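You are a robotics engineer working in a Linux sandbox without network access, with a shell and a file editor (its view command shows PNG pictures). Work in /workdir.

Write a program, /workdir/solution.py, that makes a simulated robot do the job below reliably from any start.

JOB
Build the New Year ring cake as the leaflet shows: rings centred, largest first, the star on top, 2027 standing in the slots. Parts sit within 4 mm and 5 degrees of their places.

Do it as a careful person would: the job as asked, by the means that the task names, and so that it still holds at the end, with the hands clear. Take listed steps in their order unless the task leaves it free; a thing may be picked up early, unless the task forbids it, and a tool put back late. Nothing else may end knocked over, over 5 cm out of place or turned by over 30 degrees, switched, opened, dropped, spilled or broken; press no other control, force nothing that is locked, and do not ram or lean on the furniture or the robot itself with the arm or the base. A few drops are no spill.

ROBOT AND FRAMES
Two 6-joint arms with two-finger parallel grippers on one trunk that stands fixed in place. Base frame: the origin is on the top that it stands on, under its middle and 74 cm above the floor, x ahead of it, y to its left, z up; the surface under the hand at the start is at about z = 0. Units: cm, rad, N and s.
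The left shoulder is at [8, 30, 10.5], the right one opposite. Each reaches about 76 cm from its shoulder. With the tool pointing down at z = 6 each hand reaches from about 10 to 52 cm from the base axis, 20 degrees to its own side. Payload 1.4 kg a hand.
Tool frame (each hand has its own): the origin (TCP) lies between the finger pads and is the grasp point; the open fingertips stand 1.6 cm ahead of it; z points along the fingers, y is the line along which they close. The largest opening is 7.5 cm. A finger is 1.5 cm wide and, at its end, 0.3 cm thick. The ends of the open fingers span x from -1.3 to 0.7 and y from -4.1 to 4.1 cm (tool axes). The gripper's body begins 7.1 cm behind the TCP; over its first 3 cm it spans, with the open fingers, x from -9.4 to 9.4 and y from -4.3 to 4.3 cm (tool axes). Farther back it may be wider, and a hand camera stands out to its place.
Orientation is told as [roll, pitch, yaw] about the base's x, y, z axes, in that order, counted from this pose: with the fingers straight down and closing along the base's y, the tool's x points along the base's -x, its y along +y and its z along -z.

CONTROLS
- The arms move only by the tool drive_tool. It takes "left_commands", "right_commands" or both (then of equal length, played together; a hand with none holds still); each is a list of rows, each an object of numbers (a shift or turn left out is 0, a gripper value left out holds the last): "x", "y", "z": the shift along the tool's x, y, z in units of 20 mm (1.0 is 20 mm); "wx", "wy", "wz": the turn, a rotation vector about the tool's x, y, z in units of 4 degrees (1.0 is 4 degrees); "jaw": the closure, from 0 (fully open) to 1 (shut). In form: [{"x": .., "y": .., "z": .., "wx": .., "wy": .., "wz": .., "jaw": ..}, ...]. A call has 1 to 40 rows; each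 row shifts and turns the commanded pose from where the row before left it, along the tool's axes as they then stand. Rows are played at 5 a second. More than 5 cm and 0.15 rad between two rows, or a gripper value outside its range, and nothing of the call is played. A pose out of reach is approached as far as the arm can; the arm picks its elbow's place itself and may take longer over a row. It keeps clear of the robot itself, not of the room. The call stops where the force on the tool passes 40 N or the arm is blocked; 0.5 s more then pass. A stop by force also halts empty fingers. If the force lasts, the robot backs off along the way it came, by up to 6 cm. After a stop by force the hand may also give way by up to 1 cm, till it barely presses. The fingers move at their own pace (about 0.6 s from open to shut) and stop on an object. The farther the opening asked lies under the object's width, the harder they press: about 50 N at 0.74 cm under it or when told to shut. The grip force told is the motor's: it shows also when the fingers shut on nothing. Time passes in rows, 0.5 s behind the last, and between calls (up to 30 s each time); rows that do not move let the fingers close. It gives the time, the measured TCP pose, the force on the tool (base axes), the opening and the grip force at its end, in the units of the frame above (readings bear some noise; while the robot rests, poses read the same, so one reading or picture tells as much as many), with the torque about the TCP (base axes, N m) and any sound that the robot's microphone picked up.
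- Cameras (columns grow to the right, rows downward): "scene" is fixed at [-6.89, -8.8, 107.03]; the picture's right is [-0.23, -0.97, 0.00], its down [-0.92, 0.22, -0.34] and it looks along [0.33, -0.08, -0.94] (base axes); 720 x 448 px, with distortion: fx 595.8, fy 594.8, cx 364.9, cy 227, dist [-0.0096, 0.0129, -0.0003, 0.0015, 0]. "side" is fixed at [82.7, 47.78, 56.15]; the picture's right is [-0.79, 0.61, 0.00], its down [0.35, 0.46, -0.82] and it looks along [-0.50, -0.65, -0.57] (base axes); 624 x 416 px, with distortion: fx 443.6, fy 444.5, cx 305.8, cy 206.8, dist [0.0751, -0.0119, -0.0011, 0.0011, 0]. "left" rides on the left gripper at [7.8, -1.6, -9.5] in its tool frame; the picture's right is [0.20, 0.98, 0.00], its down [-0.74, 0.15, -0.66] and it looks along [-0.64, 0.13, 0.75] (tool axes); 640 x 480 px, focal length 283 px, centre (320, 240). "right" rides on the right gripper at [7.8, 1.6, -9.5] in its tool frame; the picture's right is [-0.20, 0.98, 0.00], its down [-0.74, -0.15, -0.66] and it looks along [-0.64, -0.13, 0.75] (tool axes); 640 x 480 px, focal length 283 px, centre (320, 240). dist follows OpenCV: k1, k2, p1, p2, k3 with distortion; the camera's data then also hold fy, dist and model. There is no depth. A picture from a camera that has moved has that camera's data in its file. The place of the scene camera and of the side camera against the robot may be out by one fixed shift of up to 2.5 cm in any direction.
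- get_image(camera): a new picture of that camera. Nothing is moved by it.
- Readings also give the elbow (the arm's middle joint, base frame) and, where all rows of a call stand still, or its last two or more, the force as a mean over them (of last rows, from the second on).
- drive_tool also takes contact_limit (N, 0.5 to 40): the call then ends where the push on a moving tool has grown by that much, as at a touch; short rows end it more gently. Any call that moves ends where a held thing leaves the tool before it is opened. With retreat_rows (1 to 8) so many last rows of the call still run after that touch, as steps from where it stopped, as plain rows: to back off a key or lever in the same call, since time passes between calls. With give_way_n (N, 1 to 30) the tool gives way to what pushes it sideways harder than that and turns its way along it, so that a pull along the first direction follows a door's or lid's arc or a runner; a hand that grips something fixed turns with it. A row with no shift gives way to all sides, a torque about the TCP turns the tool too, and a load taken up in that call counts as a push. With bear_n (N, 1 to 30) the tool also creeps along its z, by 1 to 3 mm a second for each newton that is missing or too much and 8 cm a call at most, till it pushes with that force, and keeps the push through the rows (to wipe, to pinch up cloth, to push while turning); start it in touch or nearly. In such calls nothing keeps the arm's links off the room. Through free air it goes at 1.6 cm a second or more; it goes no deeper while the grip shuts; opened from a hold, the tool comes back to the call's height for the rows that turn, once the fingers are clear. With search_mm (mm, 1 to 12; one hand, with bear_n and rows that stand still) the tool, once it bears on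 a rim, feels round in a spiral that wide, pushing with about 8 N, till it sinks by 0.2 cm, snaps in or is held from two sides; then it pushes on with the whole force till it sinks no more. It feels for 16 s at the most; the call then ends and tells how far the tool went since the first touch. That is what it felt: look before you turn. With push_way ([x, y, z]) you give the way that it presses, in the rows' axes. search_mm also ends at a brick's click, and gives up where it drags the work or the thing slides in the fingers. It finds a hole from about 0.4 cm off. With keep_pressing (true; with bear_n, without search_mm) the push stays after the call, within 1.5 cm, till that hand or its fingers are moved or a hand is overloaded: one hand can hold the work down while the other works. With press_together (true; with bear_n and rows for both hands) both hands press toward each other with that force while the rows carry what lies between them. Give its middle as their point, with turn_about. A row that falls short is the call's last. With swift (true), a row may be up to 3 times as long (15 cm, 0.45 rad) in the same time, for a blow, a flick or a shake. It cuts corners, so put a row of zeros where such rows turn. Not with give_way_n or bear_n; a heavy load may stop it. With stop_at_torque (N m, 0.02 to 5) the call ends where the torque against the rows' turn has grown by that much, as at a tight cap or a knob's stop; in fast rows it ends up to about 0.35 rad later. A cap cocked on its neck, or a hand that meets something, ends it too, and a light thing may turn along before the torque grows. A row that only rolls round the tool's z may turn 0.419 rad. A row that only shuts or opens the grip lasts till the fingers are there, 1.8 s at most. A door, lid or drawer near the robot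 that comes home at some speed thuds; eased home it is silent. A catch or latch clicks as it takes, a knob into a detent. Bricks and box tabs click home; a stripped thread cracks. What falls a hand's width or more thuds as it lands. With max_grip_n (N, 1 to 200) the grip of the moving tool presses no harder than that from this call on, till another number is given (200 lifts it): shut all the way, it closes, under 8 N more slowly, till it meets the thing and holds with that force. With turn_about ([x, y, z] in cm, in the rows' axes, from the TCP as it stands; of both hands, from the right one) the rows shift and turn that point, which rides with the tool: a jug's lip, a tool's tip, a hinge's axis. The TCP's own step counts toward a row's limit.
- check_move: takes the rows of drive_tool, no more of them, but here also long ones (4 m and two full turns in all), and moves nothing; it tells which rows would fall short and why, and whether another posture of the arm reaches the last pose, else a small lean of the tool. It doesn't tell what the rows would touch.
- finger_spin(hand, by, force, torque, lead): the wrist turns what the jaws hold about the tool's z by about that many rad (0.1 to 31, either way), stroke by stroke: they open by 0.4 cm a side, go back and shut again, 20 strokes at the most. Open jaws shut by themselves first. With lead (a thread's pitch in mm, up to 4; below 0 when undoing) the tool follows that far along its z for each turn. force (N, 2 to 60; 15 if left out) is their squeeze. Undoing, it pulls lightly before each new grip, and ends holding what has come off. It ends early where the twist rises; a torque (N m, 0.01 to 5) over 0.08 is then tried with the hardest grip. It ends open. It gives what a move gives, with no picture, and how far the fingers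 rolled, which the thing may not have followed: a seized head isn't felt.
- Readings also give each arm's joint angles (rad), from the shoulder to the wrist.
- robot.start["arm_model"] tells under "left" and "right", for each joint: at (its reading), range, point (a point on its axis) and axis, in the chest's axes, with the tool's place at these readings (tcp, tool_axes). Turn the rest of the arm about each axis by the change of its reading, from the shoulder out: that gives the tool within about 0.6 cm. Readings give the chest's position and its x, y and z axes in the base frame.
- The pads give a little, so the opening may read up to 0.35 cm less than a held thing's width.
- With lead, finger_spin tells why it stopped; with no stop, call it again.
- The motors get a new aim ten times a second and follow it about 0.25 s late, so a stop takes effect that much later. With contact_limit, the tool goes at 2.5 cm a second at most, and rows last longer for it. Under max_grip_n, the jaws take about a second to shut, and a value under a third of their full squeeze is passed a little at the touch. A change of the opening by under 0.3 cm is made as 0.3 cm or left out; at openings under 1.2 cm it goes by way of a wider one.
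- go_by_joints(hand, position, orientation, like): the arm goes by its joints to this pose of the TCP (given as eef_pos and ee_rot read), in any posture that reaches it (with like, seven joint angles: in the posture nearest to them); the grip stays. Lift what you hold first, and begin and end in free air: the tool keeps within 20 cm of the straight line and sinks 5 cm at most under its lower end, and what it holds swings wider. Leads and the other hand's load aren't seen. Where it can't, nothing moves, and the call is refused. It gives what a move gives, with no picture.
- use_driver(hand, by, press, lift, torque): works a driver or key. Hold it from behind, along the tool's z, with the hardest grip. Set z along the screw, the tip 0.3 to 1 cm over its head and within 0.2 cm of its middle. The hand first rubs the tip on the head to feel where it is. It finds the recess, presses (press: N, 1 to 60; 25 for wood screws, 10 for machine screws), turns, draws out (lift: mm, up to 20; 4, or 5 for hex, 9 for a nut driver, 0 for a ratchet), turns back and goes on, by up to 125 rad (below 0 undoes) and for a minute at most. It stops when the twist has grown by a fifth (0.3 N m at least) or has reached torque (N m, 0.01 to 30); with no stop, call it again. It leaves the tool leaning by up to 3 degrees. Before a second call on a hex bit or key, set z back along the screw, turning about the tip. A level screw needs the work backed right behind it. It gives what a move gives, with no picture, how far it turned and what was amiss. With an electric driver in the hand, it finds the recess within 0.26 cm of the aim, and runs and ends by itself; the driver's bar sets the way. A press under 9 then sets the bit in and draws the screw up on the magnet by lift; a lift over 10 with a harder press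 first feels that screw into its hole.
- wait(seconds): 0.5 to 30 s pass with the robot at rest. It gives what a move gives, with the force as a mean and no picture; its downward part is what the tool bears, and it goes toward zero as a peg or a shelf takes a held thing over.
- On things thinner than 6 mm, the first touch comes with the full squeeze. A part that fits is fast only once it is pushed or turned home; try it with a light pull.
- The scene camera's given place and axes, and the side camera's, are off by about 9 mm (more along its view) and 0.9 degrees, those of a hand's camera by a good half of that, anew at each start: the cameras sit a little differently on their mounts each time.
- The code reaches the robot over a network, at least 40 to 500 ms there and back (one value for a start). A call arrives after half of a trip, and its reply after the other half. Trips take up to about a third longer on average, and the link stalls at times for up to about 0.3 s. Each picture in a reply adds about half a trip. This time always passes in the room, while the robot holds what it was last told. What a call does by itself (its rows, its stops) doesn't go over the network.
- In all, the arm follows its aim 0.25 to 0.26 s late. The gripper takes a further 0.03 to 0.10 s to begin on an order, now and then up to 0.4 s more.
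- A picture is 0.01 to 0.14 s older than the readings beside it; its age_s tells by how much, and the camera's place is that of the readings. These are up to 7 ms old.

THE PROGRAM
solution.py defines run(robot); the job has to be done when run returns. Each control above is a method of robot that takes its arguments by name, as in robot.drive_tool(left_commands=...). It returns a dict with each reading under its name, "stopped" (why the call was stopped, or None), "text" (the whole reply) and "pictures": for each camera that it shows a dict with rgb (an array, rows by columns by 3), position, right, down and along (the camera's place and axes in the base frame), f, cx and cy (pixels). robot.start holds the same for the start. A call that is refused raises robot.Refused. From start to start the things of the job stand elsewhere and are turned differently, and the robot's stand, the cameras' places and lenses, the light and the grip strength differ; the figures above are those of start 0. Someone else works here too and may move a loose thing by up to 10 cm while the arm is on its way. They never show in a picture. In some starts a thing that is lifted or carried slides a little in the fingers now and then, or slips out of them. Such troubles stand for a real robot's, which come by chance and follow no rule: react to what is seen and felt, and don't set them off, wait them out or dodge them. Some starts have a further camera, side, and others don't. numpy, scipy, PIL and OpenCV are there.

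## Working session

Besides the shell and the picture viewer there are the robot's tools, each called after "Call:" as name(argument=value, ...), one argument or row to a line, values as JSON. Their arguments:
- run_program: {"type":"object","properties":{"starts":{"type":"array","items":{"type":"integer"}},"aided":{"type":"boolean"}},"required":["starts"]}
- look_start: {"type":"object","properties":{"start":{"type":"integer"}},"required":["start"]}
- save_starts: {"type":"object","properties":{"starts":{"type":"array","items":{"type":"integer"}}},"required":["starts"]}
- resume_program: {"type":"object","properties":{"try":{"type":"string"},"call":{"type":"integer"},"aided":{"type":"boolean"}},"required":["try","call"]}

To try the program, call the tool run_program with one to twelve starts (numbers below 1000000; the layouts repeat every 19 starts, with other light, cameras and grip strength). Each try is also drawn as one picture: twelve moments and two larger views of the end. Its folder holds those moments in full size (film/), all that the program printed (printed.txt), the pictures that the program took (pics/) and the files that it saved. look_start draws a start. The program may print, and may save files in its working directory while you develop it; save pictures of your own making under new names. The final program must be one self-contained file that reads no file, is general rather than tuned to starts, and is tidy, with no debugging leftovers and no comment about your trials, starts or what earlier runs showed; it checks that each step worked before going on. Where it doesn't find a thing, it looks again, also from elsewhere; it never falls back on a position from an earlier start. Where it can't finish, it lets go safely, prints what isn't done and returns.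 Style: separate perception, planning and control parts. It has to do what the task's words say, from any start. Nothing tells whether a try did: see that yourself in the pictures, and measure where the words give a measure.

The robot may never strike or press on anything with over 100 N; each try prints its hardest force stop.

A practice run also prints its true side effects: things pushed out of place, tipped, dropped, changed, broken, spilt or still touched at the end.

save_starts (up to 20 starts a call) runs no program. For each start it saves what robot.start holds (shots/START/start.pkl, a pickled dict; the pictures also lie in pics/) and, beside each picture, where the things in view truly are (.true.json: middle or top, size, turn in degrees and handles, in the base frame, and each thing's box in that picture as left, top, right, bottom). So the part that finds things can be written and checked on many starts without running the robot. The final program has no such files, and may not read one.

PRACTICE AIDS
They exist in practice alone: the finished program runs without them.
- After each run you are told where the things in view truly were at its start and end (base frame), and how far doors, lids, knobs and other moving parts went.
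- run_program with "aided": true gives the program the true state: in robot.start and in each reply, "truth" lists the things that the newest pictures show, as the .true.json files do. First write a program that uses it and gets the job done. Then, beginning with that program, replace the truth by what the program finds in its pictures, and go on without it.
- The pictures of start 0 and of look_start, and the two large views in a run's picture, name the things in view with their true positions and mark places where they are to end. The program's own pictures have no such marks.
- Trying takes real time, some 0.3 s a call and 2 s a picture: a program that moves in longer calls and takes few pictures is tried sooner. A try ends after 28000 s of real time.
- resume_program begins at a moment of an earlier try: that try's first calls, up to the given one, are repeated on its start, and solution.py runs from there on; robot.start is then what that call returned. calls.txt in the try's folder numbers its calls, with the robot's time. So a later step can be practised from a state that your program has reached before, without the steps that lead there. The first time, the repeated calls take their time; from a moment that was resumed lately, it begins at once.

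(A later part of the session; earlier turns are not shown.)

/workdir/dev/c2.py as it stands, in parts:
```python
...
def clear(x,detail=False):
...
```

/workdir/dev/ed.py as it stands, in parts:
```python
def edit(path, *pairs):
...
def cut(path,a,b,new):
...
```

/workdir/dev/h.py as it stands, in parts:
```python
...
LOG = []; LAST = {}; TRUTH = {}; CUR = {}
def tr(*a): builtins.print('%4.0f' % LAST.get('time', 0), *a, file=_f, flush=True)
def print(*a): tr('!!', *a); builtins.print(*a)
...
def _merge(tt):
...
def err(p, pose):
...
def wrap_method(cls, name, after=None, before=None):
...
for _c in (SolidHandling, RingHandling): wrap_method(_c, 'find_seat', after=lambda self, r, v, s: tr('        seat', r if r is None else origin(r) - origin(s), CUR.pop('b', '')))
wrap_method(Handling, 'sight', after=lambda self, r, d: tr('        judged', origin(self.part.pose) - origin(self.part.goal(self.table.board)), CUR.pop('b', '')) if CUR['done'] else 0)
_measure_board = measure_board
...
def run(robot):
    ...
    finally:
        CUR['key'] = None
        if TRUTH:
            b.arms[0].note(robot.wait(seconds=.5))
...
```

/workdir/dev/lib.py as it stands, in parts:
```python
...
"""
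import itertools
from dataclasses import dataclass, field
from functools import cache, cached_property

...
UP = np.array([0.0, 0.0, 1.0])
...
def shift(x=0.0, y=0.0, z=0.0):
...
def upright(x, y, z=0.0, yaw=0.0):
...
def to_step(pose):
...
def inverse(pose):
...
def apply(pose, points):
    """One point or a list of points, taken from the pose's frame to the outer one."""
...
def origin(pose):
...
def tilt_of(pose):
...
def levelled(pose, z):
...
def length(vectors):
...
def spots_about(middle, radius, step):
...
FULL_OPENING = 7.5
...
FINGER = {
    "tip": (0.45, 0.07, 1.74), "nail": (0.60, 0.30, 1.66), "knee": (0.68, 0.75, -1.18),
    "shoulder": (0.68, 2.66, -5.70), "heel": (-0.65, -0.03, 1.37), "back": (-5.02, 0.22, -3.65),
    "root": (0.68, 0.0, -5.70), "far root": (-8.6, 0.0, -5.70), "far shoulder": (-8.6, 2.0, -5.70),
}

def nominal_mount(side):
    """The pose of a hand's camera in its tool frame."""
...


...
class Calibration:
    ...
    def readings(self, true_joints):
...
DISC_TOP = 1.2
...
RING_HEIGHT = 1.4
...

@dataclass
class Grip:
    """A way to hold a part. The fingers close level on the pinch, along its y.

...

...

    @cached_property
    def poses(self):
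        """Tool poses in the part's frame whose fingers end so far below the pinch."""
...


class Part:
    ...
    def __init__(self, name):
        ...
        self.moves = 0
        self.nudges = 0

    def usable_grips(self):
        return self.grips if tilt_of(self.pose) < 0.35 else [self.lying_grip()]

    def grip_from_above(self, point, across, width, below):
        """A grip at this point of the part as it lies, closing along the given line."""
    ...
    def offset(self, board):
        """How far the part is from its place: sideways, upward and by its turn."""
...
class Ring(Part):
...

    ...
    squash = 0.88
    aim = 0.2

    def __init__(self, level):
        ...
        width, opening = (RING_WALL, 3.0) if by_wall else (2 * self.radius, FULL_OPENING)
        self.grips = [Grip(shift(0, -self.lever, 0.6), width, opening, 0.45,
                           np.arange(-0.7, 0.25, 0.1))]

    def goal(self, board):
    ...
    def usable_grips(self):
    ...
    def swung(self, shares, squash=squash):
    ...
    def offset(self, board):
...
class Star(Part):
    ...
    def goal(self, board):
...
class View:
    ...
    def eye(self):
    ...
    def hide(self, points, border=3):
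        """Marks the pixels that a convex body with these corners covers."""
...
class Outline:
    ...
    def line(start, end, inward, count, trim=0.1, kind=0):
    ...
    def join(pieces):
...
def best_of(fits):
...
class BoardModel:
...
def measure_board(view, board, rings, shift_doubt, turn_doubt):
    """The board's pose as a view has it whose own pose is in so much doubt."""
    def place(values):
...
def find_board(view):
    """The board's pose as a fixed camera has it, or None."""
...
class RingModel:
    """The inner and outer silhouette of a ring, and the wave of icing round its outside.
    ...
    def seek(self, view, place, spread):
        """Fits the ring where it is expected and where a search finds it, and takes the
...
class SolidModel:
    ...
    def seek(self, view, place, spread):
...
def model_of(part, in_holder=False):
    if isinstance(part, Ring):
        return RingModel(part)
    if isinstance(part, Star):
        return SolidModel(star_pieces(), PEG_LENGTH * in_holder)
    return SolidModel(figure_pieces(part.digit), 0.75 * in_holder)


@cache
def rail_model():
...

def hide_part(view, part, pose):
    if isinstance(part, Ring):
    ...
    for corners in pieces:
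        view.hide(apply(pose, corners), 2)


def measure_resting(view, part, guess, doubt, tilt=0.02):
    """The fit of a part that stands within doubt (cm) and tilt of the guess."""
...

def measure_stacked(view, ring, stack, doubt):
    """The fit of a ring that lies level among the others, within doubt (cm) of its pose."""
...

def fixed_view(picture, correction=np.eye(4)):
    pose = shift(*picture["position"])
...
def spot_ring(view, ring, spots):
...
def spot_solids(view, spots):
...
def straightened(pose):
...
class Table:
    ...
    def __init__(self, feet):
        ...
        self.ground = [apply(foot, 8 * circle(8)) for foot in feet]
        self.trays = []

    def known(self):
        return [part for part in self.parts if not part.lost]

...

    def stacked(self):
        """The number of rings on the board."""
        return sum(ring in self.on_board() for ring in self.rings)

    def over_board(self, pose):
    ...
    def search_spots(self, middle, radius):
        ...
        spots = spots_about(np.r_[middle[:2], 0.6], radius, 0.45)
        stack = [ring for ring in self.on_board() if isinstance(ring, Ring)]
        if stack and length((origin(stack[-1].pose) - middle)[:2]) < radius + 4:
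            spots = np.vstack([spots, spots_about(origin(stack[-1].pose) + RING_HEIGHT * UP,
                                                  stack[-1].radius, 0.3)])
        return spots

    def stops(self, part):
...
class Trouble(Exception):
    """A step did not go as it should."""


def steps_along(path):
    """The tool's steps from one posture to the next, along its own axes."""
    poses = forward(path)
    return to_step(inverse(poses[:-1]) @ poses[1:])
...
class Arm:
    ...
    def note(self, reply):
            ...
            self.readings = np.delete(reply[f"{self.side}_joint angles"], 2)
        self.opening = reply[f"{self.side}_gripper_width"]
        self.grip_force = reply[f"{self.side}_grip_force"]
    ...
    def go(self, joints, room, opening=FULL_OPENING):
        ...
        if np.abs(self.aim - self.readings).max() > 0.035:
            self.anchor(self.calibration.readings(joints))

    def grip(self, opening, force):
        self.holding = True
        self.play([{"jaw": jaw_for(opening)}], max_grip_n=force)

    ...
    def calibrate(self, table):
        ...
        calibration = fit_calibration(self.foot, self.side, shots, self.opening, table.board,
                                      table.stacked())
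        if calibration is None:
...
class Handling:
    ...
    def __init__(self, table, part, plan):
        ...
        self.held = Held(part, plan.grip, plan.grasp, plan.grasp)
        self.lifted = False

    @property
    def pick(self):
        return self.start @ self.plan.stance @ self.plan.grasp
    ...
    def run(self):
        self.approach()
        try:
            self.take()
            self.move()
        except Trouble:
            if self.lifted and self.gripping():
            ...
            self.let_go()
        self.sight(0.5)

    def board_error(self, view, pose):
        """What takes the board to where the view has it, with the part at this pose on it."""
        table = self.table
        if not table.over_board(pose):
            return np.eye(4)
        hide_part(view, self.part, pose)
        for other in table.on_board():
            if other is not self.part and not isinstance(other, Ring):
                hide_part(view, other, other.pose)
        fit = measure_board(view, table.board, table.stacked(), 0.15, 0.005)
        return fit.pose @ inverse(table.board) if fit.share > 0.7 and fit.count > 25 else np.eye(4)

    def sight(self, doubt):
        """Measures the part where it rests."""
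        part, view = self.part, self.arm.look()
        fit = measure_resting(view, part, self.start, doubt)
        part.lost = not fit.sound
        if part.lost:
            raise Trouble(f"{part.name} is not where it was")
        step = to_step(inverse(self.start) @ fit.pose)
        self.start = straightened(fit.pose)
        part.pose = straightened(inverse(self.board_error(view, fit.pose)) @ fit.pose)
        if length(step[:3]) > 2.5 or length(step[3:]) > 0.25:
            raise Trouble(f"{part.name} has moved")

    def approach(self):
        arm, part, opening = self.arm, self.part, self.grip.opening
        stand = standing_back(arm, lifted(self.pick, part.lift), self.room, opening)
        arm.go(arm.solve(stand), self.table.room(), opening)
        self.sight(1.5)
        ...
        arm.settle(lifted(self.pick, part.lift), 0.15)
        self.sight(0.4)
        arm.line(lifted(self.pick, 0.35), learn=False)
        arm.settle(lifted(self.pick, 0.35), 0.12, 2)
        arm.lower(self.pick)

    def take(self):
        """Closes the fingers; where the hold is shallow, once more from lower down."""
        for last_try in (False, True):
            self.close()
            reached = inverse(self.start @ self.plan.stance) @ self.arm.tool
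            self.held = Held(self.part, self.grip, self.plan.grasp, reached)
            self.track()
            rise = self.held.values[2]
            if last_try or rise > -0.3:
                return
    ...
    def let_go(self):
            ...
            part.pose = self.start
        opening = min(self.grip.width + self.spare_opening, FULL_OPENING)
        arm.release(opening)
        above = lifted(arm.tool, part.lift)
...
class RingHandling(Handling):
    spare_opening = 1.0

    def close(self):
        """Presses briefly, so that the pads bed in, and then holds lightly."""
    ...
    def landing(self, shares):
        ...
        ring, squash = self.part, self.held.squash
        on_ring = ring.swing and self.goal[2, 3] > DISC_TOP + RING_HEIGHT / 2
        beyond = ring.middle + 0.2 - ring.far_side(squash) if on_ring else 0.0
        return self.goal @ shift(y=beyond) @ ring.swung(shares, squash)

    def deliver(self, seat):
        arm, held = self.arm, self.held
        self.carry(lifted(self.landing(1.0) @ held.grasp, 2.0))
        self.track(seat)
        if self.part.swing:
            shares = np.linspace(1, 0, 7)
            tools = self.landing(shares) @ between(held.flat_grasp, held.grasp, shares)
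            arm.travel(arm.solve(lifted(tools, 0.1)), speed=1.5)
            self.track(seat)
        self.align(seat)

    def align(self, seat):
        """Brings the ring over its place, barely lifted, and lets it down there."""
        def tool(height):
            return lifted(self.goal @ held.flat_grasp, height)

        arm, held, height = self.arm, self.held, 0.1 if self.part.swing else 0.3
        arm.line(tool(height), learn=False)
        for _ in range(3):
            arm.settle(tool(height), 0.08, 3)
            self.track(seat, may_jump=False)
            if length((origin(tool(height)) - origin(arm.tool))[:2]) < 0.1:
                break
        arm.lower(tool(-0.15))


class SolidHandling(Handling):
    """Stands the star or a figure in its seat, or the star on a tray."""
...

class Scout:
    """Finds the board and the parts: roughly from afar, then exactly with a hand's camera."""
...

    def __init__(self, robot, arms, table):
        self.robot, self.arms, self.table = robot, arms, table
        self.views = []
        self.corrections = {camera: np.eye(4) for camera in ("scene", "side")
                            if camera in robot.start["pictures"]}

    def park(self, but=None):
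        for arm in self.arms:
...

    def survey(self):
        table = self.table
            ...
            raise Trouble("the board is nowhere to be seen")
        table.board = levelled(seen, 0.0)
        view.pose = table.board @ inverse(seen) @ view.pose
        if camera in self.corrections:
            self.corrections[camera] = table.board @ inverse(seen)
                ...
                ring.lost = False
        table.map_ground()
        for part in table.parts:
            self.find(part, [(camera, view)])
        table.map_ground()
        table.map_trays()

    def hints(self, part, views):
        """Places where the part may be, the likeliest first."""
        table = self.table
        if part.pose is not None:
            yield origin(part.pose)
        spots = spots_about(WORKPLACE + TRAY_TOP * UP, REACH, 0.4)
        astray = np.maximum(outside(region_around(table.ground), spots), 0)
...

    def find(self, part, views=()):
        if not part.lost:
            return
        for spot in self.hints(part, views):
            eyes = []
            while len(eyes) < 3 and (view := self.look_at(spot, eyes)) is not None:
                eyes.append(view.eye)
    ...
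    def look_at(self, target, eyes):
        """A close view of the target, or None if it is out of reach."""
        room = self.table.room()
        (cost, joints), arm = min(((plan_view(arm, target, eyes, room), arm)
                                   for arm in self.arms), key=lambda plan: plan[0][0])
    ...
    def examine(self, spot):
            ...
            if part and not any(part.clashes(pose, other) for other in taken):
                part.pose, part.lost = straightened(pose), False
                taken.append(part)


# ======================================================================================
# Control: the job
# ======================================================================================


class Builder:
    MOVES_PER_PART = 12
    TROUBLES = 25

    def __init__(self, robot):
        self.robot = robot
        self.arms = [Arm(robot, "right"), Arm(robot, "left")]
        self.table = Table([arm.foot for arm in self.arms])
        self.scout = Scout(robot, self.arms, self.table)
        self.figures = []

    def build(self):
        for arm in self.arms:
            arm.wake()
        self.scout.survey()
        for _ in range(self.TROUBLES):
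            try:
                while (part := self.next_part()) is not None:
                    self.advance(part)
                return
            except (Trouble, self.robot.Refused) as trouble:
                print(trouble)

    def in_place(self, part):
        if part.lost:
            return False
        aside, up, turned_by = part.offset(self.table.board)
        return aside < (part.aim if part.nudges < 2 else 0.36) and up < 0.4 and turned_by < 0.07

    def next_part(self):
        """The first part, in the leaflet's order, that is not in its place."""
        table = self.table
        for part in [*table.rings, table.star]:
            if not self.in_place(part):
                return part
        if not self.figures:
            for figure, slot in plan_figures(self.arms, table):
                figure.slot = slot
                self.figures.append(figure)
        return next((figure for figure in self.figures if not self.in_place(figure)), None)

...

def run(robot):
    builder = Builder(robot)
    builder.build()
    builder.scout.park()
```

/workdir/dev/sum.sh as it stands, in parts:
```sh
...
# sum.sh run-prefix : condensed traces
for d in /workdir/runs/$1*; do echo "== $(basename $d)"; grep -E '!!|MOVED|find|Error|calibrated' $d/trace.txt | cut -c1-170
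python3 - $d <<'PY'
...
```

```bash
cd /workdir; python3 - <<'E'
import sys; sys.path.insert(0,'dev')
from ed import *
edit('src/10_geometry.py',('import itertools\nfrom dataclasses import dataclass, field\n','import copy\nimport itertools\nfrom dataclasses import dataclass\n'))
edit('src/30_parts.py',
('''        self.nudges = 0
''','''        self.nudges = 0
        self.searches = 0
'''),
('    aim = 0.2\n','    aim = 0.24\n'),
('''        self.grips = [Grip(shift(0, -self.lever, 0.6), width, opening, 0.45,
                           np.arange(-0.7, 0.25, 0.1))]
''','''        self.grips, self.shallow_grips = (
            [Grip(shift(0, -self.lever, 0.6), width, opening, below, np.arange(-0.7, 0.25, 0.1))]
            for below in (0.45, 0.25))
'''),
('''    def usable_grips(self):
        return self.grips

    def far_side''','''    def usable_grips(self):
        return self.shallow_grips if on_a_ring(self.pose) else self.grips

    def far_side'''),
('''@dataclass
class Grip:''','''def on_a_ring(pose):
    return pose[2, 3] > DISC_TOP + RING_HEIGHT / 2 and tilt_of(pose) < 0.2


@dataclass
class Grip:'''))
edit('src/20_arm_model.py',
('''def nominal_mount(side):''','''def fingertip_height(tool, opening):
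    corners = np.array([FINGER[name] for name in ("tip", "nail", "heel")]) + (0, opening / 2, 0)
    return apply(tool, np.vstack([corners, corners * (1, -1, 1)]))[:, 2].min()


def nominal_mount(side):'''))
edit('src/40_view.py',
('''    @cached_property
    def colour(self):''','''    def moved(self, correction=np.eye(4)):
        """A copy with a corrected pose, in which more can be hidden."""
        view = copy.copy(self)
        view.pose, view.hidden = correction @ self.pose, self.hidden.copy()
        return view

    @cached_property
    def colour(self):'''))
cut('src/48_parts_seen.py','def measure_stacked(','def fixed_view(','''def measure_stacked(view, ring, guess, stack, doubt):
    """The fit of a ring that lies level in the stack, within doubt (cm) of the guess."""
    above = [(other, apply(inverse(guess), origin(other.pose))) for other in stack
             if other is not ring and other.pose[2, 3] > guess[2, 3] + RING_HEIGHT / 2]
    start = guess @ shift(z=-0.1)
    fit = RingModel(ring, above).seek(
        view, lambda values: start @ upright(*np.moveaxis(values, -1, 0)),
        np.array([doubt, doubt, 0.04, 1.0]))
    fit.pose = guess @ shift(*fit.values[:2])
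    return fit


def measure_in_views(views, part, stack, doubt):
    """The mean pose of a part on the board, from the views that show it well; or None."""
    if isinstance(part, Ring) and tilt_of(part.pose) < 0.06:
        fits = [measure_stacked(view, part, part.pose, stack, doubt) for view in views]
    else:
        fits = [measure_resting(view, part, part.pose, doubt) for view in views]
    best = best_of(fits)
    if not best.sound:
        return None
    agreeing = [origin(fit.pose) for fit in fits
                if fit.sound and length(origin(fit.pose) - origin(best.pose)) < 0.5]
    return straightened(shift(*np.mean(agreeing, 0) - origin(best.pose)) @ best.pose)


def board_error(view, board, stack, hiding):
    """What takes the board to where the view has it, or None. hiding lists parts and poses."""
    view = view.moved()
    for part, pose in hiding:
        hide_part(view, part, pose)
    fit = measure_board(view, board, len(stack), 0.15, 0.005)
    return fit.pose @ inverse(board) if fit.share > 0.7 and fit.count > 25 else None


''')
edit('src/60_plan.py',
('''        self.trays = []

''','''        self.trays = []
        self.in_doubt = False

'''),
('''    def stacked(self):
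        """The number of rings on the board."""
        return sum(ring in self.on_board() for ring in self.rings)
''','''    def stack(self):
        """The rings on the board, from the lowest up."""
        return sorted((part for part in self.on_board() if isinstance(part, Ring)),
                      key=lambda ring: ring.pose[2, 3])

    def toppings(self):
        """The other parts on the board, with their poses."""
        return [(part, part.pose) for part in self.on_board() if not isinstance(part, Ring)]

    def stack_height(self, pose):
        """The exact height of a ring at this pose if it lies level in the stack, or None."""
        level = round((pose[2, 3] - DISC_TOP) / RING_HEIGHT)
        aside = length((origin(pose) - origin(self.rings[0].goal(self.board)))[:2])
        stacked = level >= 0 and aside < 2.5 and tilt_of(pose) < 0.06
        return DISC_TOP + level * RING_HEIGHT if stacked else None
'''),
('''        stack = [ring for ring in self.on_board() if isinstance(ring, Ring)]
        if stack and length((origin(stack[-1].pose) - middle)[:2]) < radius + 4:
            spots = np.vstack([spots, spots_about(origin(stack[-1].pose) + RING_HEIGHT * UP,
                                                  stack[-1].radius, 0.3)])
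        return spots
''','''        for top in self.stack()[-1:]:
            if length((origin(top.pose) - middle)[:2]) < radius + 4:
                spots = np.vstack([spots] + [spots_about(origin(top.pose) + up * UP, top.radius, 0.35)
                                             for up in (0.6, RING_HEIGHT)])
        return spots
'''))
edit('src/70_arm.py',
('''    """A step did not go as it should."""
''','''    """A step did not go as it should."""


class Defeat(Exception):
    """The job cannot be finished."""
'''),
('''        self.opening = reply[''','''        self.time = reply["time"]
        self.opening = reply['''),
('''            self.anchor(self.calibration.readings(joints))
''','''            try:
                self.anchor(self.calibration.readings(joints))
            except self.robot.Refused:
                self.anchor(self.readings)
'''),
('table.stacked())','len(table.stack()))'))
edit('src/75_handling.py',
('''        self.approach()
        try:
            self.take()
''','''        self.approach()
        try:
            self.descend()
            self.take()
'''),
('''        self.sight(0.4)
        arm.line(lifted(self.pick, 0.35), learn=False)
        arm.settle(lifted(self.pick, 0.35), 0.12, 2)
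        arm.lower(self.pick)
''','''        self.sight(0.4)

    def descend(self):
        arm = self.arm
        arm.line(lifted(self.pick, 0.35), learn=False)
        arm.settle(lifted(self.pick, 0.35), 0.12, 2)
        arm.lower(self.pick)
        if arm.tool[2, 3] > self.pick[2, 3] + 0.7:
            raise Trouble(f"the fingers did not get down beside {self.part.name}")
        if self.crowded:
            arm.settle(self.pick)
'''),
('if last_try or rise > -0.3:','if last_try or rise > -0.3 or self.crowded:'),
('''        self.lifted = False

''','''        self.lifted = False
        self.crowded = isinstance(part, Ring) and on_a_ring(part.pose)

'''),
('''        opening = min(self.grip.width + self.spare_opening, FULL_OPENING)
''','''        opening = min(max(self.grip.width + self.spare_opening, arm.opening), FULL_OPENING)
'''))
cut('src/75_handling.py','    def board_error(','    def approach(','''    def board_error(self, view, pose):
        """What takes the board to where the view has it, with the part at this pose on it."""
        table = self.table
        hiding = dict(table.toppings()) | {self.part: pose}
        error = None
        if table.over_board(pose):
            error = board_error(view, table.board, table.stack(), hiding.items())
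        self.board_seen |= error is not None
        return np.eye(4) if error is None else error

    def refined(self, view, pose):
        return pose

    def sight(self, doubt):
        """Measures the part where it rests."""
        part, view = self.part, self.arm.look()
        fit = measure_resting(view, part, self.start, doubt)
        part.lost = not fit.sound
        if part.lost:
            raise Trouble(f"{part.name} is not where it was")
        step = to_step(inverse(self.start) @ fit.pose)
        error = self.board_error(view, fit.pose)
        part.pose = self.refined(view.moved(inverse(error)),
                                 straightened(inverse(error) @ fit.pose))
        self.start = straightened(error @ part.pose)
        if length(step[:3]) > 2.5 or length(step[3:]) > 0.25:
            raise Trouble(f"{part.name} has moved")

''')
edit('src/75_handling.py',
('''        self.lifted = False
        self.crowded''','''        self.lifted = self.board_seen = False
        self.crowded'''),
('''        self.sight(0.5)
''','''        self.sight(0.5)
        if self.table.over_board(self.goal) and not self.board_seen:
            self.table.in_doubt = True
'''),
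('''    spare_opening = 1.0

''','''    """Lays a ring down. A fingertip on the soft ring below would pull that out of shape and
    place, so the ring is let go from where the fingertips are still clear of it."""

    spare_opening = 1.0
    TIP_CLEARANCE = 0.4

    def refined(self, view, pose):
        """Measures a stacked ring again at its known height, and checks the one below."""
        table, height = self.table, self.table.stack_height(pose)
        if height is None:
            return pose
        ray = origin(pose) - view.eye
        guess = levelled(shift(*ray * (height - pose[2, 3]) / ray[2]) @ pose, height)
        fit = measure_stacked(view, self.part, guess, (), 0.2)
        self.part.pose = fit.pose if fit.sound else guess
        for below in [ring for ring in table.stack() if ring.pose[2, 3] < height - 0.7][-1:]:
            fit = measure_stacked(view, below, below.pose, table.stack(), 0.5)
            if fit.share < 0.4 or length(origin(fit.pose) - origin(below.pose)) > 0.22:
                table.in_doubt = True
        return self.part.pose

'''),
('''        on_ring = ring.swing and self.goal[2, 3] > DISC_TOP + RING_HEIGHT / 2
        beyond = ring.middle + 0.2 - ring.far_side(squash) if on_ring else 0.0
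        return self.goal @ shift(y=beyond) @ ring.swung(shares, squash)
''','''        beyond = ring.middle + 0.2 - ring.far_side(squash)
        beyond *= bool(ring.swing and on_a_ring(self.goal))
        return self.goal @ shift(y=beyond) @ ring.swung(shares, squash)

    @property
    def hover(self):
        """The height above its seat at which the ring is let go."""
        return max(self.TIP_CLEARANCE - fingertip_height(self.held.flat_grasp, self.arm.opening),
                   0.1 if self.part.swing else 0.2)
'''),
('''            arm.travel(arm.solve(lifted(tools, 0.1)), speed=1.5)
''','''            arm.travel(arm.solve(lifted(tools, 0.1 + (1 - shares) * self.hover)), speed=1.5)
'''))
cut('src/75_handling.py','    def align(','class SolidHandling','''    def align(self, seat):
        """Brings the ring over its place, barely lifted."""
        def tool(higher=0.0):
            return lifted(self.goal @ self.held.flat_grasp, self.hover + higher)

        arm = self.arm
        arm.line(tool(0.15), learn=False)
        for _ in range(4):
            arm.settle(tool(), 0.08, 3)
            self.track(seat, may_jump=False)
            error = origin(tool()) - origin(arm.tool)
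            if length(error[:2]) < 0.1 and abs(error[2]) < 0.15:
                break


''')
edit('src/80_builder.py',
('''    def __init__(self, robot, arms, table):
        self.robot, self.arms, self.table = robot, arms, table
''','''    def __init__(self, robot, arms, table):
        self.robot, self.arms, self.table = robot, arms, table
'''),
('''            if isinstance(part, Ring):
                scores = spot_ring(view, part, spots)
            else:
                scores = spot_solids(view, spots)
                for other in table.known():
                    if not isinstance(other, Ring):
                        scores[length((spots - origin(other.pose))[:, :2]) < 3.5] = 0.0
''','''            if isinstance(part, Ring):
                scores = spot_ring(view, part, spots)
            else:
                view = view.moved()
                for other in table.known():
                    hide_part(view, other, other.pose, 4)
                scores = spot_solids(view, spots)
'''),
('''        if not part.lost:
            return
        for spot in self.hints(part, views):
''','''        if not part.lost:
            return
        part.searches += 1
        for spot in self.hints(part, views):
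'''),
('''                if not part.lost:
                    return
        raise Trouble(f"{part.name} is nowhere to be seen")
''','''                if not part.lost:
                    part.searches = 0
                    return
        raise (Trouble if part.searches < 2 else Defeat)(f"{part.name} is nowhere to be seen")
'''),
('''        room = self.table.room()
        (cost, joints), arm''','''        self.mind_the_time()
        room = self.table.room()
        (cost, joints), arm'''),
('''    def park(self, but=None):''','''    def mind_the_time(self):
        if max(arm.time for arm in self.arms) > TIME_ALLOWED:
            raise Defeat("the time is up")

    def park(self, but=None):'''),
('''class Scout:''','''TIME_ALLOWED = 2480.0


class Scout:'''),
('''                part.pose, part.lost = straightened(pose), False
                taken.append(part)
''','''                part.pose, part.lost = straightened(pose), False
                taken.append(part)
                table.in_doubt |= table.over_board(pose)

    def inspect(self):
        """Measures anew all that is on the board, from more sides while any is not seen well."""
        table, views, eyes = self.table, [], []
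        parts, stack = table.on_board(), table.stack()
        middle = origin(table.rings[len(stack) // 2].goal(table.board))
        targets = [middle, apply(table.board, (-5.0, 0.0, 6.0)) if table.toppings() else middle]
        poses = {}
        for target in targets * 2:
            if (view := self.look_at(target, eyes)) is None:
                break
            eyes.append(view.eye)
            self.views.append(view)
            if (error := board_error(view, table.board, stack, table.toppings())) is not None:
                views.append(view.moved(inverse(error)))
            if len(views) > 1:
                poses = {part: measure_in_views(views, part, stack, 0.6) for part in parts}
                if all(pose is not None for pose in poses.values()):
                    break
        table.in_doubt = False
        if not views:
            return self.follow_board()
        for part, pose in poses.items():
            part.lost = pose is None
            part.pose = part.pose if part.lost else pose

    def follow_board(self):
        """Finds the board again, and takes it that what stood on it has gone along."""
        table = self.table
        seen = levelled(self.find_board()[2], 0.0)
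        for part in table.on_board():
            part.pose = seen @ inverse(table.board) @ part.pose
        table.board = seen
'''))
edit('src/48_parts_seen.py',('def hide_part(view, part, pose):','def hide_part(view, part, pose, border=2):'),('view.hide(apply(pose, corners), 2)','view.hide(apply(pose, corners), border)'))
cut('src/80_builder.py','    def survey(self):','        table.board = levelled(seen, 0.0)\n        view','''    def find_board(self):
        for camera, view in itertools.chain(self.overviews(), self.overviews()):
            if (seen := find_board(view)) is not None:
                return camera, view, seen
        raise Defeat("the board is nowhere to be seen")

    def survey(self):
        table = self.table
        camera, view, seen = self.find_board()
''')
edit('src/80_builder.py',
('''        table.map_ground()
        for part in table.parts:
            self.find(part, [(camera, view)])
        table.map_ground()
        table.map_trays()
''','''        table.map_ground()
        self.first_overview = [(camera, view)]

    def find_all(self):
        table = self.table
        for part in table.parts:
            self.find(part, self.first_overview)
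        self.first_overview = []
        if not table.trays:
            table.map_ground()
            table.map_trays()
'''),
('''        self.views = []
''','''        self.views, self.first_overview = [], []
'''),
('def find(self, part, views=()):','def find(self, part, views):'),
('        view.pose = table.board @ inverse(seen) @ view.pose\n','        view = view.moved(table.board @ inverse(seen))\n'))
cut('src/80_builder.py','class Builder:',None,'''class Builder:
    MOVES_PER_PART = 12
    TROUBLES = 25

    def __init__(self, robot):
        self.robot = robot
        self.arms = [Arm(robot, "right"), Arm(robot, "left")]
        self.table = Table([arm.foot for arm in self.arms])
        self.scout = Scout(robot, self.arms, self.table)
        self.figures = []
        self.inspected = False

    def build(self):
        for arm in self.arms:
            arm.wake()
        self.scout.survey()
        for _ in range(self.TROUBLES):
            try:
                while self.step():
                    self.scout.mind_the_time()
                return
            except (Trouble, self.robot.Refused) as trouble:
                print(f"Trouble: {trouble}")
        raise Defeat("too much has gone wrong")

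    def step(self):
        """Does the next thing that the job needs; tells whether there was any."""
        table = self.table
        if table.in_doubt:
            self.scout.inspect()
            self.inspected = True
        elif len(table.known()) < len(table.parts) or not table.trays:
            self.scout.find_all()
        elif (part := self.next_part()) is not None:
            self.advance(part)
        else:
            table.in_doubt = not self.inspected
            return table.in_doubt
        return True

    def in_place(self, part):
        if part.lost:
            return False
        aside, up, turned_by = part.offset(self.table.board)
        settled = part.nudges > 1 or self.table.covering(part, part.pose, 0.6)
        return aside < (0.36 if settled else part.aim) and up < 0.4 and turned_by < 0.07

    def next_part(self):
        """The first part, in the leaflet's order, that is not in its place."""
        table = self.table
        for part in [*table.rings, table.star]:
            if not self.in_place(part):
                return part
        if not self.figures:
            for figure, slot in plan_figures(self.arms, table):
                figure.slot = slot
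                self.figures.append(figure)
        return next((figure for figure in self.figures if not self.in_place(figure)), None)

    def advance(self, part):
        """Takes one step toward putting the part in its place."""
        table = self.table
        first = table.next_to_move(part)
        plan = plan_move(self.arms, table, first, aside=first is not part)
        if not np.isfinite(plan.cost):
            raise Defeat(f"{first.name} is out of reach")
        if self.scout.make_ready(plan.arm):
            return
        first.moves += 1
        if first.moves > self.MOVES_PER_PART:
            raise Defeat(f"{first.name} does not get to its place")
        first.nudges += length(origin(plan.goal) - origin(first.pose)) < NUDGE
        self.scout.views.clear()
        self.inspected = False
        try:
            (RingHandling if isinstance(first, Ring) else SolidHandling)(table, first, plan).run()
        except (Trouble, self.robot.Refused):
            table.in_doubt |= table.over_board(first.pose) and bool(table.stack())
            raise

    def finish(self):
        """Lets go, takes the hands away and tells what is not done."""
        try:
            for arm in self.arms:
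                if arm.holding:
                    arm.release(FULL_OPENING)
            self.scout.park()
        except (Trouble, self.robot.Refused) as trouble:
            print(f"The arms could not be parked: {trouble}")
        left = [part.name for part in self.table.parts if not self.in_place(part)]
        print(f"Not in place: {', '.join(left)}." if left else "The cake is built.")


def run(robot):
    builder = Builder(robot)
    try:
        builder.build()
    except (Defeat, Trouble, robot.Refused) as defeat:
        print(f"Giving up: {defeat}")
    builder.finish()
''')
edit('dev/h.py',
('''def run(robot):
    b = Builder(robot); CUR['table'] = b.table; _merge(robot.start.get('truth', [])); t0 = _time.process_time()
    try: b.build(); b.scout.park()
''','''_init = Builder.__init__
def init(self, robot): _init(self, robot); CUR['table'] = self.table; CUR['builder'] = self
Builder.__init__ = init
def _inspected(self, r):
    tr('   inspected #%d' % (len(LOG) - 1), *['%s:%s' % (p.name.replace(' cm ring', '').split()[-1], 'LOST' if p.lost else '%.2f' % p.offset(self.table.board)[0] + ('/' + err(p, p.pose)[4:] if TRUTH and 0 else '')) for p in self.table.parts if p.pose is not None and self.table.over_board(p.pose)])
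wrap_method(Scout, 'inspect', after=_inspected, before=lambda self: CUR.update(key=None))
_measure_stacked = measure_stacked
def measure_stacked(view, ring, guess, stack, doubt):
    f = _measure_stacked(view, ring, guess, stack, doubt)
    if CUR.get('tag') != 'inspect': tr('        stacked', ring.name[4:8], '%.2f/%d' % (f.share, f.count), f.values[:2], err(ring, f.pose))
    return f
def _tip(self):
    tr('        tip %.2f' % (fingertip_height(self.arm.tool, self.arm.opening) - self.goal[2, 3]), 'hover %.2f' % self.hover)
wrap_method(RingHandling, 'align', after=lambda self, r, s: _tip(self))
_run = run
def run(robot):
    _merge(robot.start.get('truth', [])); t0 = _time.process_time()
    try: _run(robot)
'''),
('''        CUR['key'] = None
        if TRUTH:''','''        CUR['key'] = None; b = CUR['builder']
        if TRUTH:'''),
("wrap_method(Handling, 'sight', after=lambda self, r, d:","wrap_method(Handling, 'sight', after=lambda self, r, d:"))
edit('dev/sum.sh',("'!!|MOVED|find|Error|calibrated'","'!!|MOVED|inspected|Error'"))
E
dev/build.sh dev/h.py; python3 -m pyflakes dev/lib.py 2>&1 | head
```

```text
python3.13: No module named pyflakes
```

Call:
run_program(
  starts=[9,113,110],
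  aided=true,
)

```text
start 9: the program ran to its end; ended at 1185 s after 443 calls; force stops 0; side effects: rc ring6 broken; picture: runs/037_start9/film.png
truly, at the start (base frame, cm): slate cake board middle [42.9, -21.2, 1.0], turned -93.0 degrees; almond ring middle [29.4, 13.5, 1.1], turned -91.0 degrees; almond ring middle [52.7, -56.5, 1.1], turned -83.0 degrees; almond ring middle [45.6, 1.8, 1.1], turned -91.0 degrees; almond ring middle [37.8, -45.9, 1.1], turned -83.0 degrees; almond ring middle [34.2, -61.1, 1.1], turned -83.0 degrees; almond ring middle [48.7, 16.6, 1.1], turned -91.0 degrees; almond ring middle [29.4, 13.5, 1.1], turned -91.0 degrees; almond ring middle [52.7, -56.5, 1.1], turned -83.0 degrees; almond ring middle [45.6, 1.8, 1.1], turned -91.0 degrees; almond ring middle [37.8, -45.9, 1.1], turned -83.0 degrees; chocolate star topper middle [25.5, -1.4, 3.9], turned -91.0 degrees; chocolate figure two middle [22.2, -19.1, 3.7], turned -104.0 degrees; chocolate figure zero middle [19.3, -30.8, 3.7], turned -104.0 degrees; chocolate figure two middle [20.7, -24.9, 3.7], turned -104.0 degrees; chocolate figure seven middle [23.6, -13.3, 3.7], turned -104.0 degrees
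truly, at the end (base frame, cm): slate cake board middle [42.9, -21.2, 1.0], turned -93.0 degrees; almond ring middle [45.3, -21.3, 1.9], turned -152.0 degrees; almond ring middle [45.3, -21.1, 3.3], turned -53.0 degrees; almond ring middle [45.3, -21.4, 4.7], turned -121.0 degrees; almond ring middle [45.3, -21.2, 6.1], turned -39.0 degrees; almond ring middle [45.2, -21.4, 7.5], turned -9.0 degrees; almond ring middle [45.6, -21.3, 8.9], turned -83.0 degrees; almond ring middle [29.3, 13.6, 1.1], turned -90.0 degrees; almond ring middle [52.7, -56.5, 1.1], turned -83.0 degrees; almond ring middle [45.6, 1.8, 1.1], turned -91.0 degrees; almond ring middle [37.8, -45.9, 1.1], turned -83.0 degrees; chocolate star topper middle [25.5, -1.4, 3.9], turned -91.0 degrees; chocolate figure two middle [22.2, -19.1, 3.7], turned -104.0 degrees; chocolate figure zero middle [19.3, -30.8, 3.7], turned -104.0 degrees; chocolate figure two middle [20.7, -24.9, 3.7], turned -104.0 degrees; chocolate figure seven middle [23.6, -13.3, 3.7], turned -104.0 degrees
Trouble: the fingers did not close well on the 8.8 cm ring
Trouble: the 8.8 cm ring is not where it was
Trouble: the 8.8 cm ring is nowhere to be seen
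Giving up: the 8.8 cm ring is nowhere to be seen
Not in place: the 8.8 cm ring, the 7.6 cm ring, the 6.4 cm ring, the 5.2 cm ring, the star, a figure 2, a figure 0, a figure 2, a figure 7.

start 113: the program ran to its end; ended at 1015 s after 672 calls; force stops 0; side effects: none; picture: runs/037_start113/film.png
truly, at the start (base frame, cm): slate cake board middle [43.2, -20.8, 1.0], turned -90.0 degrees; almond ring middle [30.2, 12.5, 1.1], turned -90.0 degrees; almond ring middle [52.2, -58.6, 1.1], turned -93.0 degrees; almond ring middle [46.5, 1.0, 1.1], turned -90.0 degrees; almond ring middle [39.5, -45.3, 1.1], turned -93.0 degrees; almond ring middle [33.1, -59.6, 1.1], turned -93.0 degrees; almond ring middle [49.5, 15.8, 1.1], turned -90.0 degrees; almond ring middle [30.2, 12.5, 1.1], turned -90.0 degrees; almond ring middle [52.2, -58.6, 1.1], turned -93.0 degrees; almond ring middle [46.5, 1.0, 1.1], turned -90.0 degrees; almond ring middle [39.5, -45.3, 1.1], turned -93.0 degrees; chocolate star topper middle [26.5, -2.5, 3.9], turned -90.0 degrees; chocolate figure two middle [21.7, -20.3, 3.7], turned -67.0 degrees; chocolate figure zero middle [26.3, -31.4, 3.7], turned -67.0 degrees; chocolate figure two middle [24.0, -25.8, 3.7], turned -67.0 degrees; chocolate figure seven middle [19.4, -14.8, 3.7], turned -67.0 degrees
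truly, at the end (base frame, cm): slate cake board middle [43.2, -20.8, 1.0], turned -90.0 degrees; almond ring middle [45.7, -20.8, 1.9], turned -121.0 degrees; almond ring middle [45.8, -20.8, 3.3], turned -33.0 degrees; almond ring middle [45.7, -20.6, 4.7], turned -118.0 degrees; almond ring middle [45.7, -20.8, 6.1], turned -64.0 degrees; almond ring middle [45.7, -20.8, 7.5], turned -33.0 degrees; almond ring middle [45.7, -20.7, 8.9], turned -79.0 degrees; almond ring middle [45.7, -20.7, 10.3], turned -118.0 degrees; almond ring middle [45.6, -20.7, 11.7], turned -71.0 degrees; almond ring middle [45.7, -20.7, 13.1], turned -104.0 degrees; almond ring middle [45.6, -20.8, 14.5], turned -61.0 degrees; chocolate star topper middle [45.7, -20.8, 17.6], turned -91.0 degrees; chocolate figure two middle [33.0, -23.3, 4.1], turned -89.0 degrees; chocolate figure zero middle [33.0, -18.1, 4.5], turned -88.0 degrees; chocolate figure two middle [33.0, -13.2, 4.1], turned -90.0 degrees; chocolate figure seven middle [33.0, -28.3, 4.1], turned -89.0 degrees
Trouble: the right arm cannot reach
The cake is built.

start 110: the program ran to its end; ended at 2192 s after 798 calls; force stops 0; side effects: none; picture: runs/037_start110/film.png
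truly, at the start (base frame, cm): slate cake board middle [36.5, -26.0, 1.0], turned -90.0 degrees; almond ring middle [24.3, 8.5, 1.1], turned -92.0 degrees; almond ring middle [31.6, -62.2, 1.1], turned -91.0 degrees; almond ring middle [40.2, -3.7, 1.1], turned -92.0 degrees; almond ring middle [18.4, -49.3, 1.1], turned -91.0 degrees; almond ring middle [12.6, -63.9, 1.1], turned -91.0 degrees; almond ring middle [43.7, 11.0, 1.1], turned -92.0 degrees; almond ring middle [24.3, 8.5, 1.1], turned -92.0 degrees; almond ring middle [31.6, -62.2, 1.1], turned -91.0 degrees; almond ring middle [40.2, -3.7, 1.1], turned -92.0 degrees; almond ring middle [18.4, -49.3, 1.1], turned -91.0 degrees; chocolate star topper middle [20.0, -6.4, 3.9], turned -92.0 degrees; chocolate figure two middle [15.9, -22.8, 3.7], turned -87.0 degrees; chocolate figure zero middle [16.5, -34.8, 3.7], turned -87.0 degrees; chocolate figure two middle [16.2, -28.8, 3.7], turned -87.0 degrees; chocolate figure seven middle [15.7, -16.9, 3.7], turned -87.0 degrees
truly, at the end (base frame, cm): slate cake board middle [36.5, -26.0, 1.0], turned -90.0 degrees; almond ring middle [38.9, -26.1, 1.9], turned -161.0 degrees; almond ring middle [38.9, -25.9, 3.3], turned -19.0 degrees; almond ring middle [38.9, -26.0, 4.7], turned -141.0 degrees; almond ring middle [39.2, -25.9, 6.1], turned -33.0 degrees; almond ring middle [39.0, -25.9, 7.5], turned -1.0 degrees; almond ring middle [38.9, -26.1, 8.9], turned -138.0 degrees; almond ring middle [39.0, -25.9, 10.3], turned -121.0 degrees; almond ring middle [39.0, -26.0, 11.7], turned -64.0 degrees; almond ring middle [39.0, -26.0, 13.1], turned -108.0 degrees; almond ring middle [39.0, -26.0, 14.5], turned -47.0 degrees; chocolate star topper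 middle [38.9, -25.9, 17.6], turned -90.0 degrees; chocolate figure two middle [26.3, -28.4, 4.1], turned -89.0 degrees; chocolate figure zero middle [26.2, -23.5, 4.1], turned 90.0 degrees; chocolate figure two middle [16.1, -28.7, 3.7], turned -87.0 degrees; chocolate figure seven middle [26.2, -33.5, 4.1], turned -90.0 degrees
Trouble: a figure 2 is not where it was
Trouble: a figure 2 is nowhere to be seen
Giving up: a figure 2 is nowhere to be seen
Not in place: a figure 2.
```

```bash
cd /workdir; dev/sum.sh 037; awk '/the 8.8 cm ring (right|left)/{f=1} f{print; n++} n>22{exit}' runs/037_start9/trace.txt | cut -c1-170
```

```text
== 037_start110
 812 !! Trouble: a figure 2 is not where it was
1487 !! Trouble: a figure 2 is nowhere to be seen
2174 !! Giving up: a figure 2 is nowhere to be seen
2190 !! Not in place: a figure 2.
END mm: 1 1 1 2 1 1 1 0 0 0 1 144z-0.4Y3 1 1 1 | moves 15 lowers 19 2192 cpu 362
== 037_start113
 144 !! Trouble: the right arm cannot reach
 997    inspected #195 16.0:0.03 14.8:0.06 13.6:0.16 12.4:0.03 11.2:0.03 10.0:0.03 8.8:0.14 7.6:0.06 6.4:0.20 5.2:0.19 star:0.08 2:0.23 0:0.18 2:0.05 7:0.07
1014 !! The cake is built.
END mm: 0 1 2 0 0 1 1 1 1 1 0 1 2T15Y2 1 1 | moves 17 lowers 29 1015 cpu 151
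== 037_start9
 610 !! Trouble: the fingers did not close well on the 8.8 cm ring
 613 !! Trouble: the 8.8 cm ring is not where it was
 894 !! Trouble: the 8.8 cm ring is nowhere to be seen
1175 !! Giving up: the 8.8 cm ring is nowhere to be seen
1184 !! Not in place: the 8.8 cm ring, the 7.6 cm ring, the 6.4 cm ring, the 5.2 cm ring, the star, a figure 2, a figure 0, a figure 2, a figure 7.
END mm: 1 3 1 2 2 2 385z-9.2 359z-10.6 231z-12.0 257z-13.4 282z-13.8Y2 171z-0.4Y-11 185z-0.4Y-11 111z-0.4Y-11 172z-0.4Y-11 | moves 9 lowers 8 1185 cpu 135
 582 the 8.8 cm ring right cost 0.4 width 1.5 pitch -0.2 [29.6  12.61  0.4 ] -> [ 45.75 -21.98   9.6 ]
 588     #94 rest 1.5  0.89/156 step [0.18 0.72 0.76] err [0.31 0.58 0.76] T1/0 
 595     #95 rest 0.4  0.87/137 step [ 0.05 -0.13  0.06] err [0.36 0.45 0.81] T1/0 
 602     lowered to 0.08 [3.1 7.6 0.1]
 610 !! Trouble: the fingers did not close well on the 8.8 cm ring
 610 the 8.8 cm ring right cost 0.4 width 1.5 pitch -0.2 [29.84 13.19  1.21] -> [ 45.75 -21.98   9.6 ]
 613     #96 rest 1.5  0.30/54 step [-0.4   0.07 -0.29] err [0.06 0.43 0.52] T1/0 
 613 !! Trouble: the 8.8 cm ring is not where it was
 613 look_at [29.84 13.19  1.21] 0
 632 look_at [29.84 13.19  1.21] 1
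 652     #98 recognise ring:-67 ring:-4 ring:-12 ring:-15 ring:-30
 652 look_at [29.84 13.19  1.21] 2
 679     #99 recognise ring:-4 ring:-12 ring:-19 ring:-38
 694 look_at [29.2 12.8  0.4] 0
 704 look_at [29.2 12.8  0.4] 1
 723     #102 recognise ring:-181 ring:-194 ring:-74 ring:-69 ring:-82 ring:-69
 723 look_at [29.2 12.8  0.4] 2
 750     #103 recognise ring:-74 ring:-69 ring:-102 ring:-81
 765 look_at [ 50.8 -59.6   0.4] 0
 773 look_at [ 50.8 -59.6   0.4] 1
 780     #106 recognise
 780 look_at [ 50.8 -59.6   0.4] 2
 791     #107 recognise
```

```bash
cd /workdir; awk '/a figure 0 (right|left)/{f=1} f{print; n++} n>34{exit}' runs/037_start113/trace.txt | cut -c1-180; grep -n -B12 -A8 'cannot reach' runs/037_start113/trace.txt | cut -c1-150 | tail -16;  awk '$1>=795 && $1<900' runs/037_start110/trace.txt | cut -c1-150; cd dev; python3 v1.py 037_start9 94 95 96 98
```

```text
 851 a figure 0 right cost 0.7 width 0.8 pitch -0.0 [ 28.08 -30.84   0.43] -> [ 34.47 -17.72   1.2 ]
 855     #171 rest 1.5  0.94/219 step [-0.36 -0.06  0.02] err [-0.17  0.   -0.35] T0/0 
 859     #172 rest 0.4  0.73/64 step [-0.06  0.   -0.01] err [-0.26  0.02 -0.36] T0/0 
 864     lowered to 0.04 [0.9 0.3 2.3]
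 866     #173 held 0.84 0.79/14 [-0.17  0.15  0.31 -0.02 -0.01 -0.    1.  ] err [-0.3  -0.08 -0.14] T1/0 
 868     #174 held 0.75 0.79/14 [-0.17  0.16  0.32 -0.03 -0.01 -0.    1.  ] err [-0.3  -0.15 -0.09] T1/0 
 874     #175 held 0.76 0.76/14 [-0.49  0.2   0.9  -0.03 -0.01  0.01  1.  ] err [-0.14 -0.41  0.62] T0/2 OFF [0.05 0.59] z2.4 T2 Y0
 874         seat None board 0.89/75
 880     #176 held 0.85 0.76/14 [-0.49  0.19  0.91 -0.02 -0.01  0.    1.  ] err [-0.17 -0.51  0.66] T0/2 OFF [0.25 0.59] z0.7 T2 Y0
 880         seat None board 0.99/81
 883     #177 held 0.86 0.76/14 [-0.51  0.16  0.92 -0.01 -0.02 -0.01  1.  ] err [-0.17 -0.48  0.66] T0/1 OFF [0.25 0.59] z0.7 T1 Y0
 883         seat None board 0.96/78
 887     #178 held 0.92 0.76/14 [-0.77  0.15  1.41 -0.   -0.04 -0.03  1.  ] err [-0.23 -0.74  1.03] T1/1 OFF [0.25 0.59] z0.7 T1 Y1
 887         seat None board 1.00/82
 888     lowered to 2.04 [-5.1 -3.4  7.6]
 888     #179 held 0.88 0.79/14 [-0.73  0.15  1.43 -0.01 -0.05 -0.02  1.  ] err [-0.18 -0.59  1.12] T0/0 OFF [0.25 0.59] z0.7 T0 Y1
 893     #180 held 0.77 0.79/14 [-0.85  0.12  1.34 -0.01 -0.23 -0.03  1.  ] err [-0.2  -0.71  0.22] T7/13 OFF [ 0.05 -0.11] z0.0 T13 Y1
 893         seat None board 0.78/64
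 896     #181 held 0.76 0.76/14 [-0.85  0.09  1.35 -0.   -0.23 -0.04  1.  ] err [-0.06 -0.75  0.55] T0/6 OFF [0.05 0.69] z0.4 T6 Y2
 896         seat None board 0.93/84
 898     lowered to 1.35 [2.4 1.5 7.8]
 898     #182 held 0.68 0.76/14 [-0.85  0.08  1.35  0.   -0.22 -0.05  1.  ] err [-0.06 -0.57  0.51] T0/6 OFF [0.05 0.59] z0.4 T6 Y3
 902     #183 rest 0.5  0.87/203 step [-0.02  0.13 -0.02] err [-0.09 -0.1  -0.42] T0/15 OFF [0.05 0.19] z0.0 T15 Y2
 902         judged [ 0.06  0.18 -0.07] board 0.86/93
 902 a figure 2 right cost 0.4 width 0.8 pitch -0.0 [ 25.58 -25.23   0.66] -> [ 34.43 -12.71   1.2 ]
 905     #184 rest 1.5  0.90/205 step [-0.16 -0.2  -0.05] err [-0.05 -0.01 -0.18] T0/0 
 911     #185 rest 0.4  0.70/69 step [-0.19 -0.1  -0.01] err [-0.21 -0.12 -0.19] T0/0 
 916     lowered to -0.05 [ 1.5 -0.7  1.9]
 918     #186 held 0.92 0.79/13 [-0.02  0.01  0.06 -0.   -0.01  0.    1.  ] err [-0.18 -0.1  -0.21] T0/0 
 920     #187 held 0.83 0.79/12 [-0.01  0.02  0.08 -0.    0.    0.    1.  ] err [-0.12 -0.03 -0.18] T0/1 
 925     #188 held 0.82 0.79/13 [-0.01  0.02  0.09  0.    0.01 -0.01  1.  ] err [-0.03 -0.14 -0.18] T1/1 OFF [-0.25  0.58] z2.3 T1 Y0
 925         seat None board 0.76/65
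 928     #189 held 0.78 0.79/13 [-0.03  0.02  0.1   0.    0.01 -0.01  1.  ] err [-0.04 -0.19 -0.08] T0/0 OFF [0.05 0.18] z1.0 T0 Y1
 928         seat None board 0.96/80
 931     lowered to 0.14 [-2.6 -1.9  1.1]
18- 118 look_at [27.6 -2.   0.4] 1
19- 122     #17 recognise star:205 star:202 star:18 star:203 star:202 star:196
20- 122       found the star [27.75 -1.74  0.58] Y-179 err [-0.13  0.24  0.13] T0/0
21- 122 the 16.0 cm ring right cost 2.2 width 1.5 pitch -0.3 [31.62 13.11  0.4 ] -> [ 47.24 -20.12   1.2 ]
22- 132     #18 rest 1.5  0.75/101 step [0.25 0.23 0.47] err [0.41 0.29 0.47] T0/0 
23- 134     #19 rest 0.4  0.79/116 step [0.26 0.28 0.24] err [0.67 0.58 0.71] T0/0 
24- 140     lowered to -0.27 [ 9.5 13.9  2.7]
25: 144 !! Trouble: the right arm cannot reach
26- 144 the 16.0 cm ring right cost 2.3 width 1.5 pitch -0.4 [32.12 13.62  1.11] -> [ 47.24 -20.12   1.2 ]
27- 146     #20 rest 1.5  0.88/158 step [ 0.04 -0.3  -0.23] err [0.41 0.26 0.48] T0/0 
28- 152     #21 rest 0.4  0.80/111 step [-0.22 -0.02  0.01] err [0.19 0.24 0.49] T0/0 
29- 156     lowered to -0.29 [ -8.9 -10.9  -1.5]
30- 159     #22 held 0.74 1.35/4 [-0.01  0.01  0.11 -0.01 -0.02 -0.02  0.88] err [0.9  0.11 0.26] T1/0 
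31- 166     #23 held 0.87 1.32/3 [ 0.01  0.02 -0.   -0.02  0.04 -0.02  0.88] err [ 0.57 -0.09  1.36] T66/67 
32- 173     #24 held 0.82 1.32/2 [ 0.    0.03  0.02 -0.02  0.04 -0.01  0.87] err [ 0.31 -0.59  0.89] T64/65 OFF [-3.8  2.3] z-0.8 T65 Y-29
33- 173         seat [0. 0. 0.] board 0.92/12
 800 calibrated left 5 [-1.43 -0.11] [ 1.47 -0.82  0.06 -1.07  2.29  1.25]
 800 a figure 2 left cost 4.0 width 0.8 pitch -0.7 [ 15.89 -28.31   0.59] -> [ 25.92 -18.     1.2 ]
 805     #156 rest 1.5  0.76/155 step [ 0.22 -0.33 -0.09] err [ 0.43 -0.51 -0.3 ] T0/0 
 812     #157 rest 0.4  0.33/35 step [ 0.45 -0.05 -0.01] err [ 0.9  -0.56 -0.31] T0/0 
 812 !! Trouble: a figure 2 is not where it was
 812 look_at [ 16.11 -28.64   0.5 ] 0
 830 look_at [ 16.11 -28.64   0.5 ] 1
 848     #159 recognise 2:44 2:-7 2:-15 2:46 2:-48 2:-49 2:-43 2:-42 2:-26
 848 look_at [ 16.11 -28.64   0.5 ] 2
 859     #160 recognise 2:-26 2:-106 2:-95 2:-99 2:8 2:-2
 876 look_at [ 16.  -28.8   0.4] 0
 883 look_at [ 16.  -28.8   0.4] 1
```

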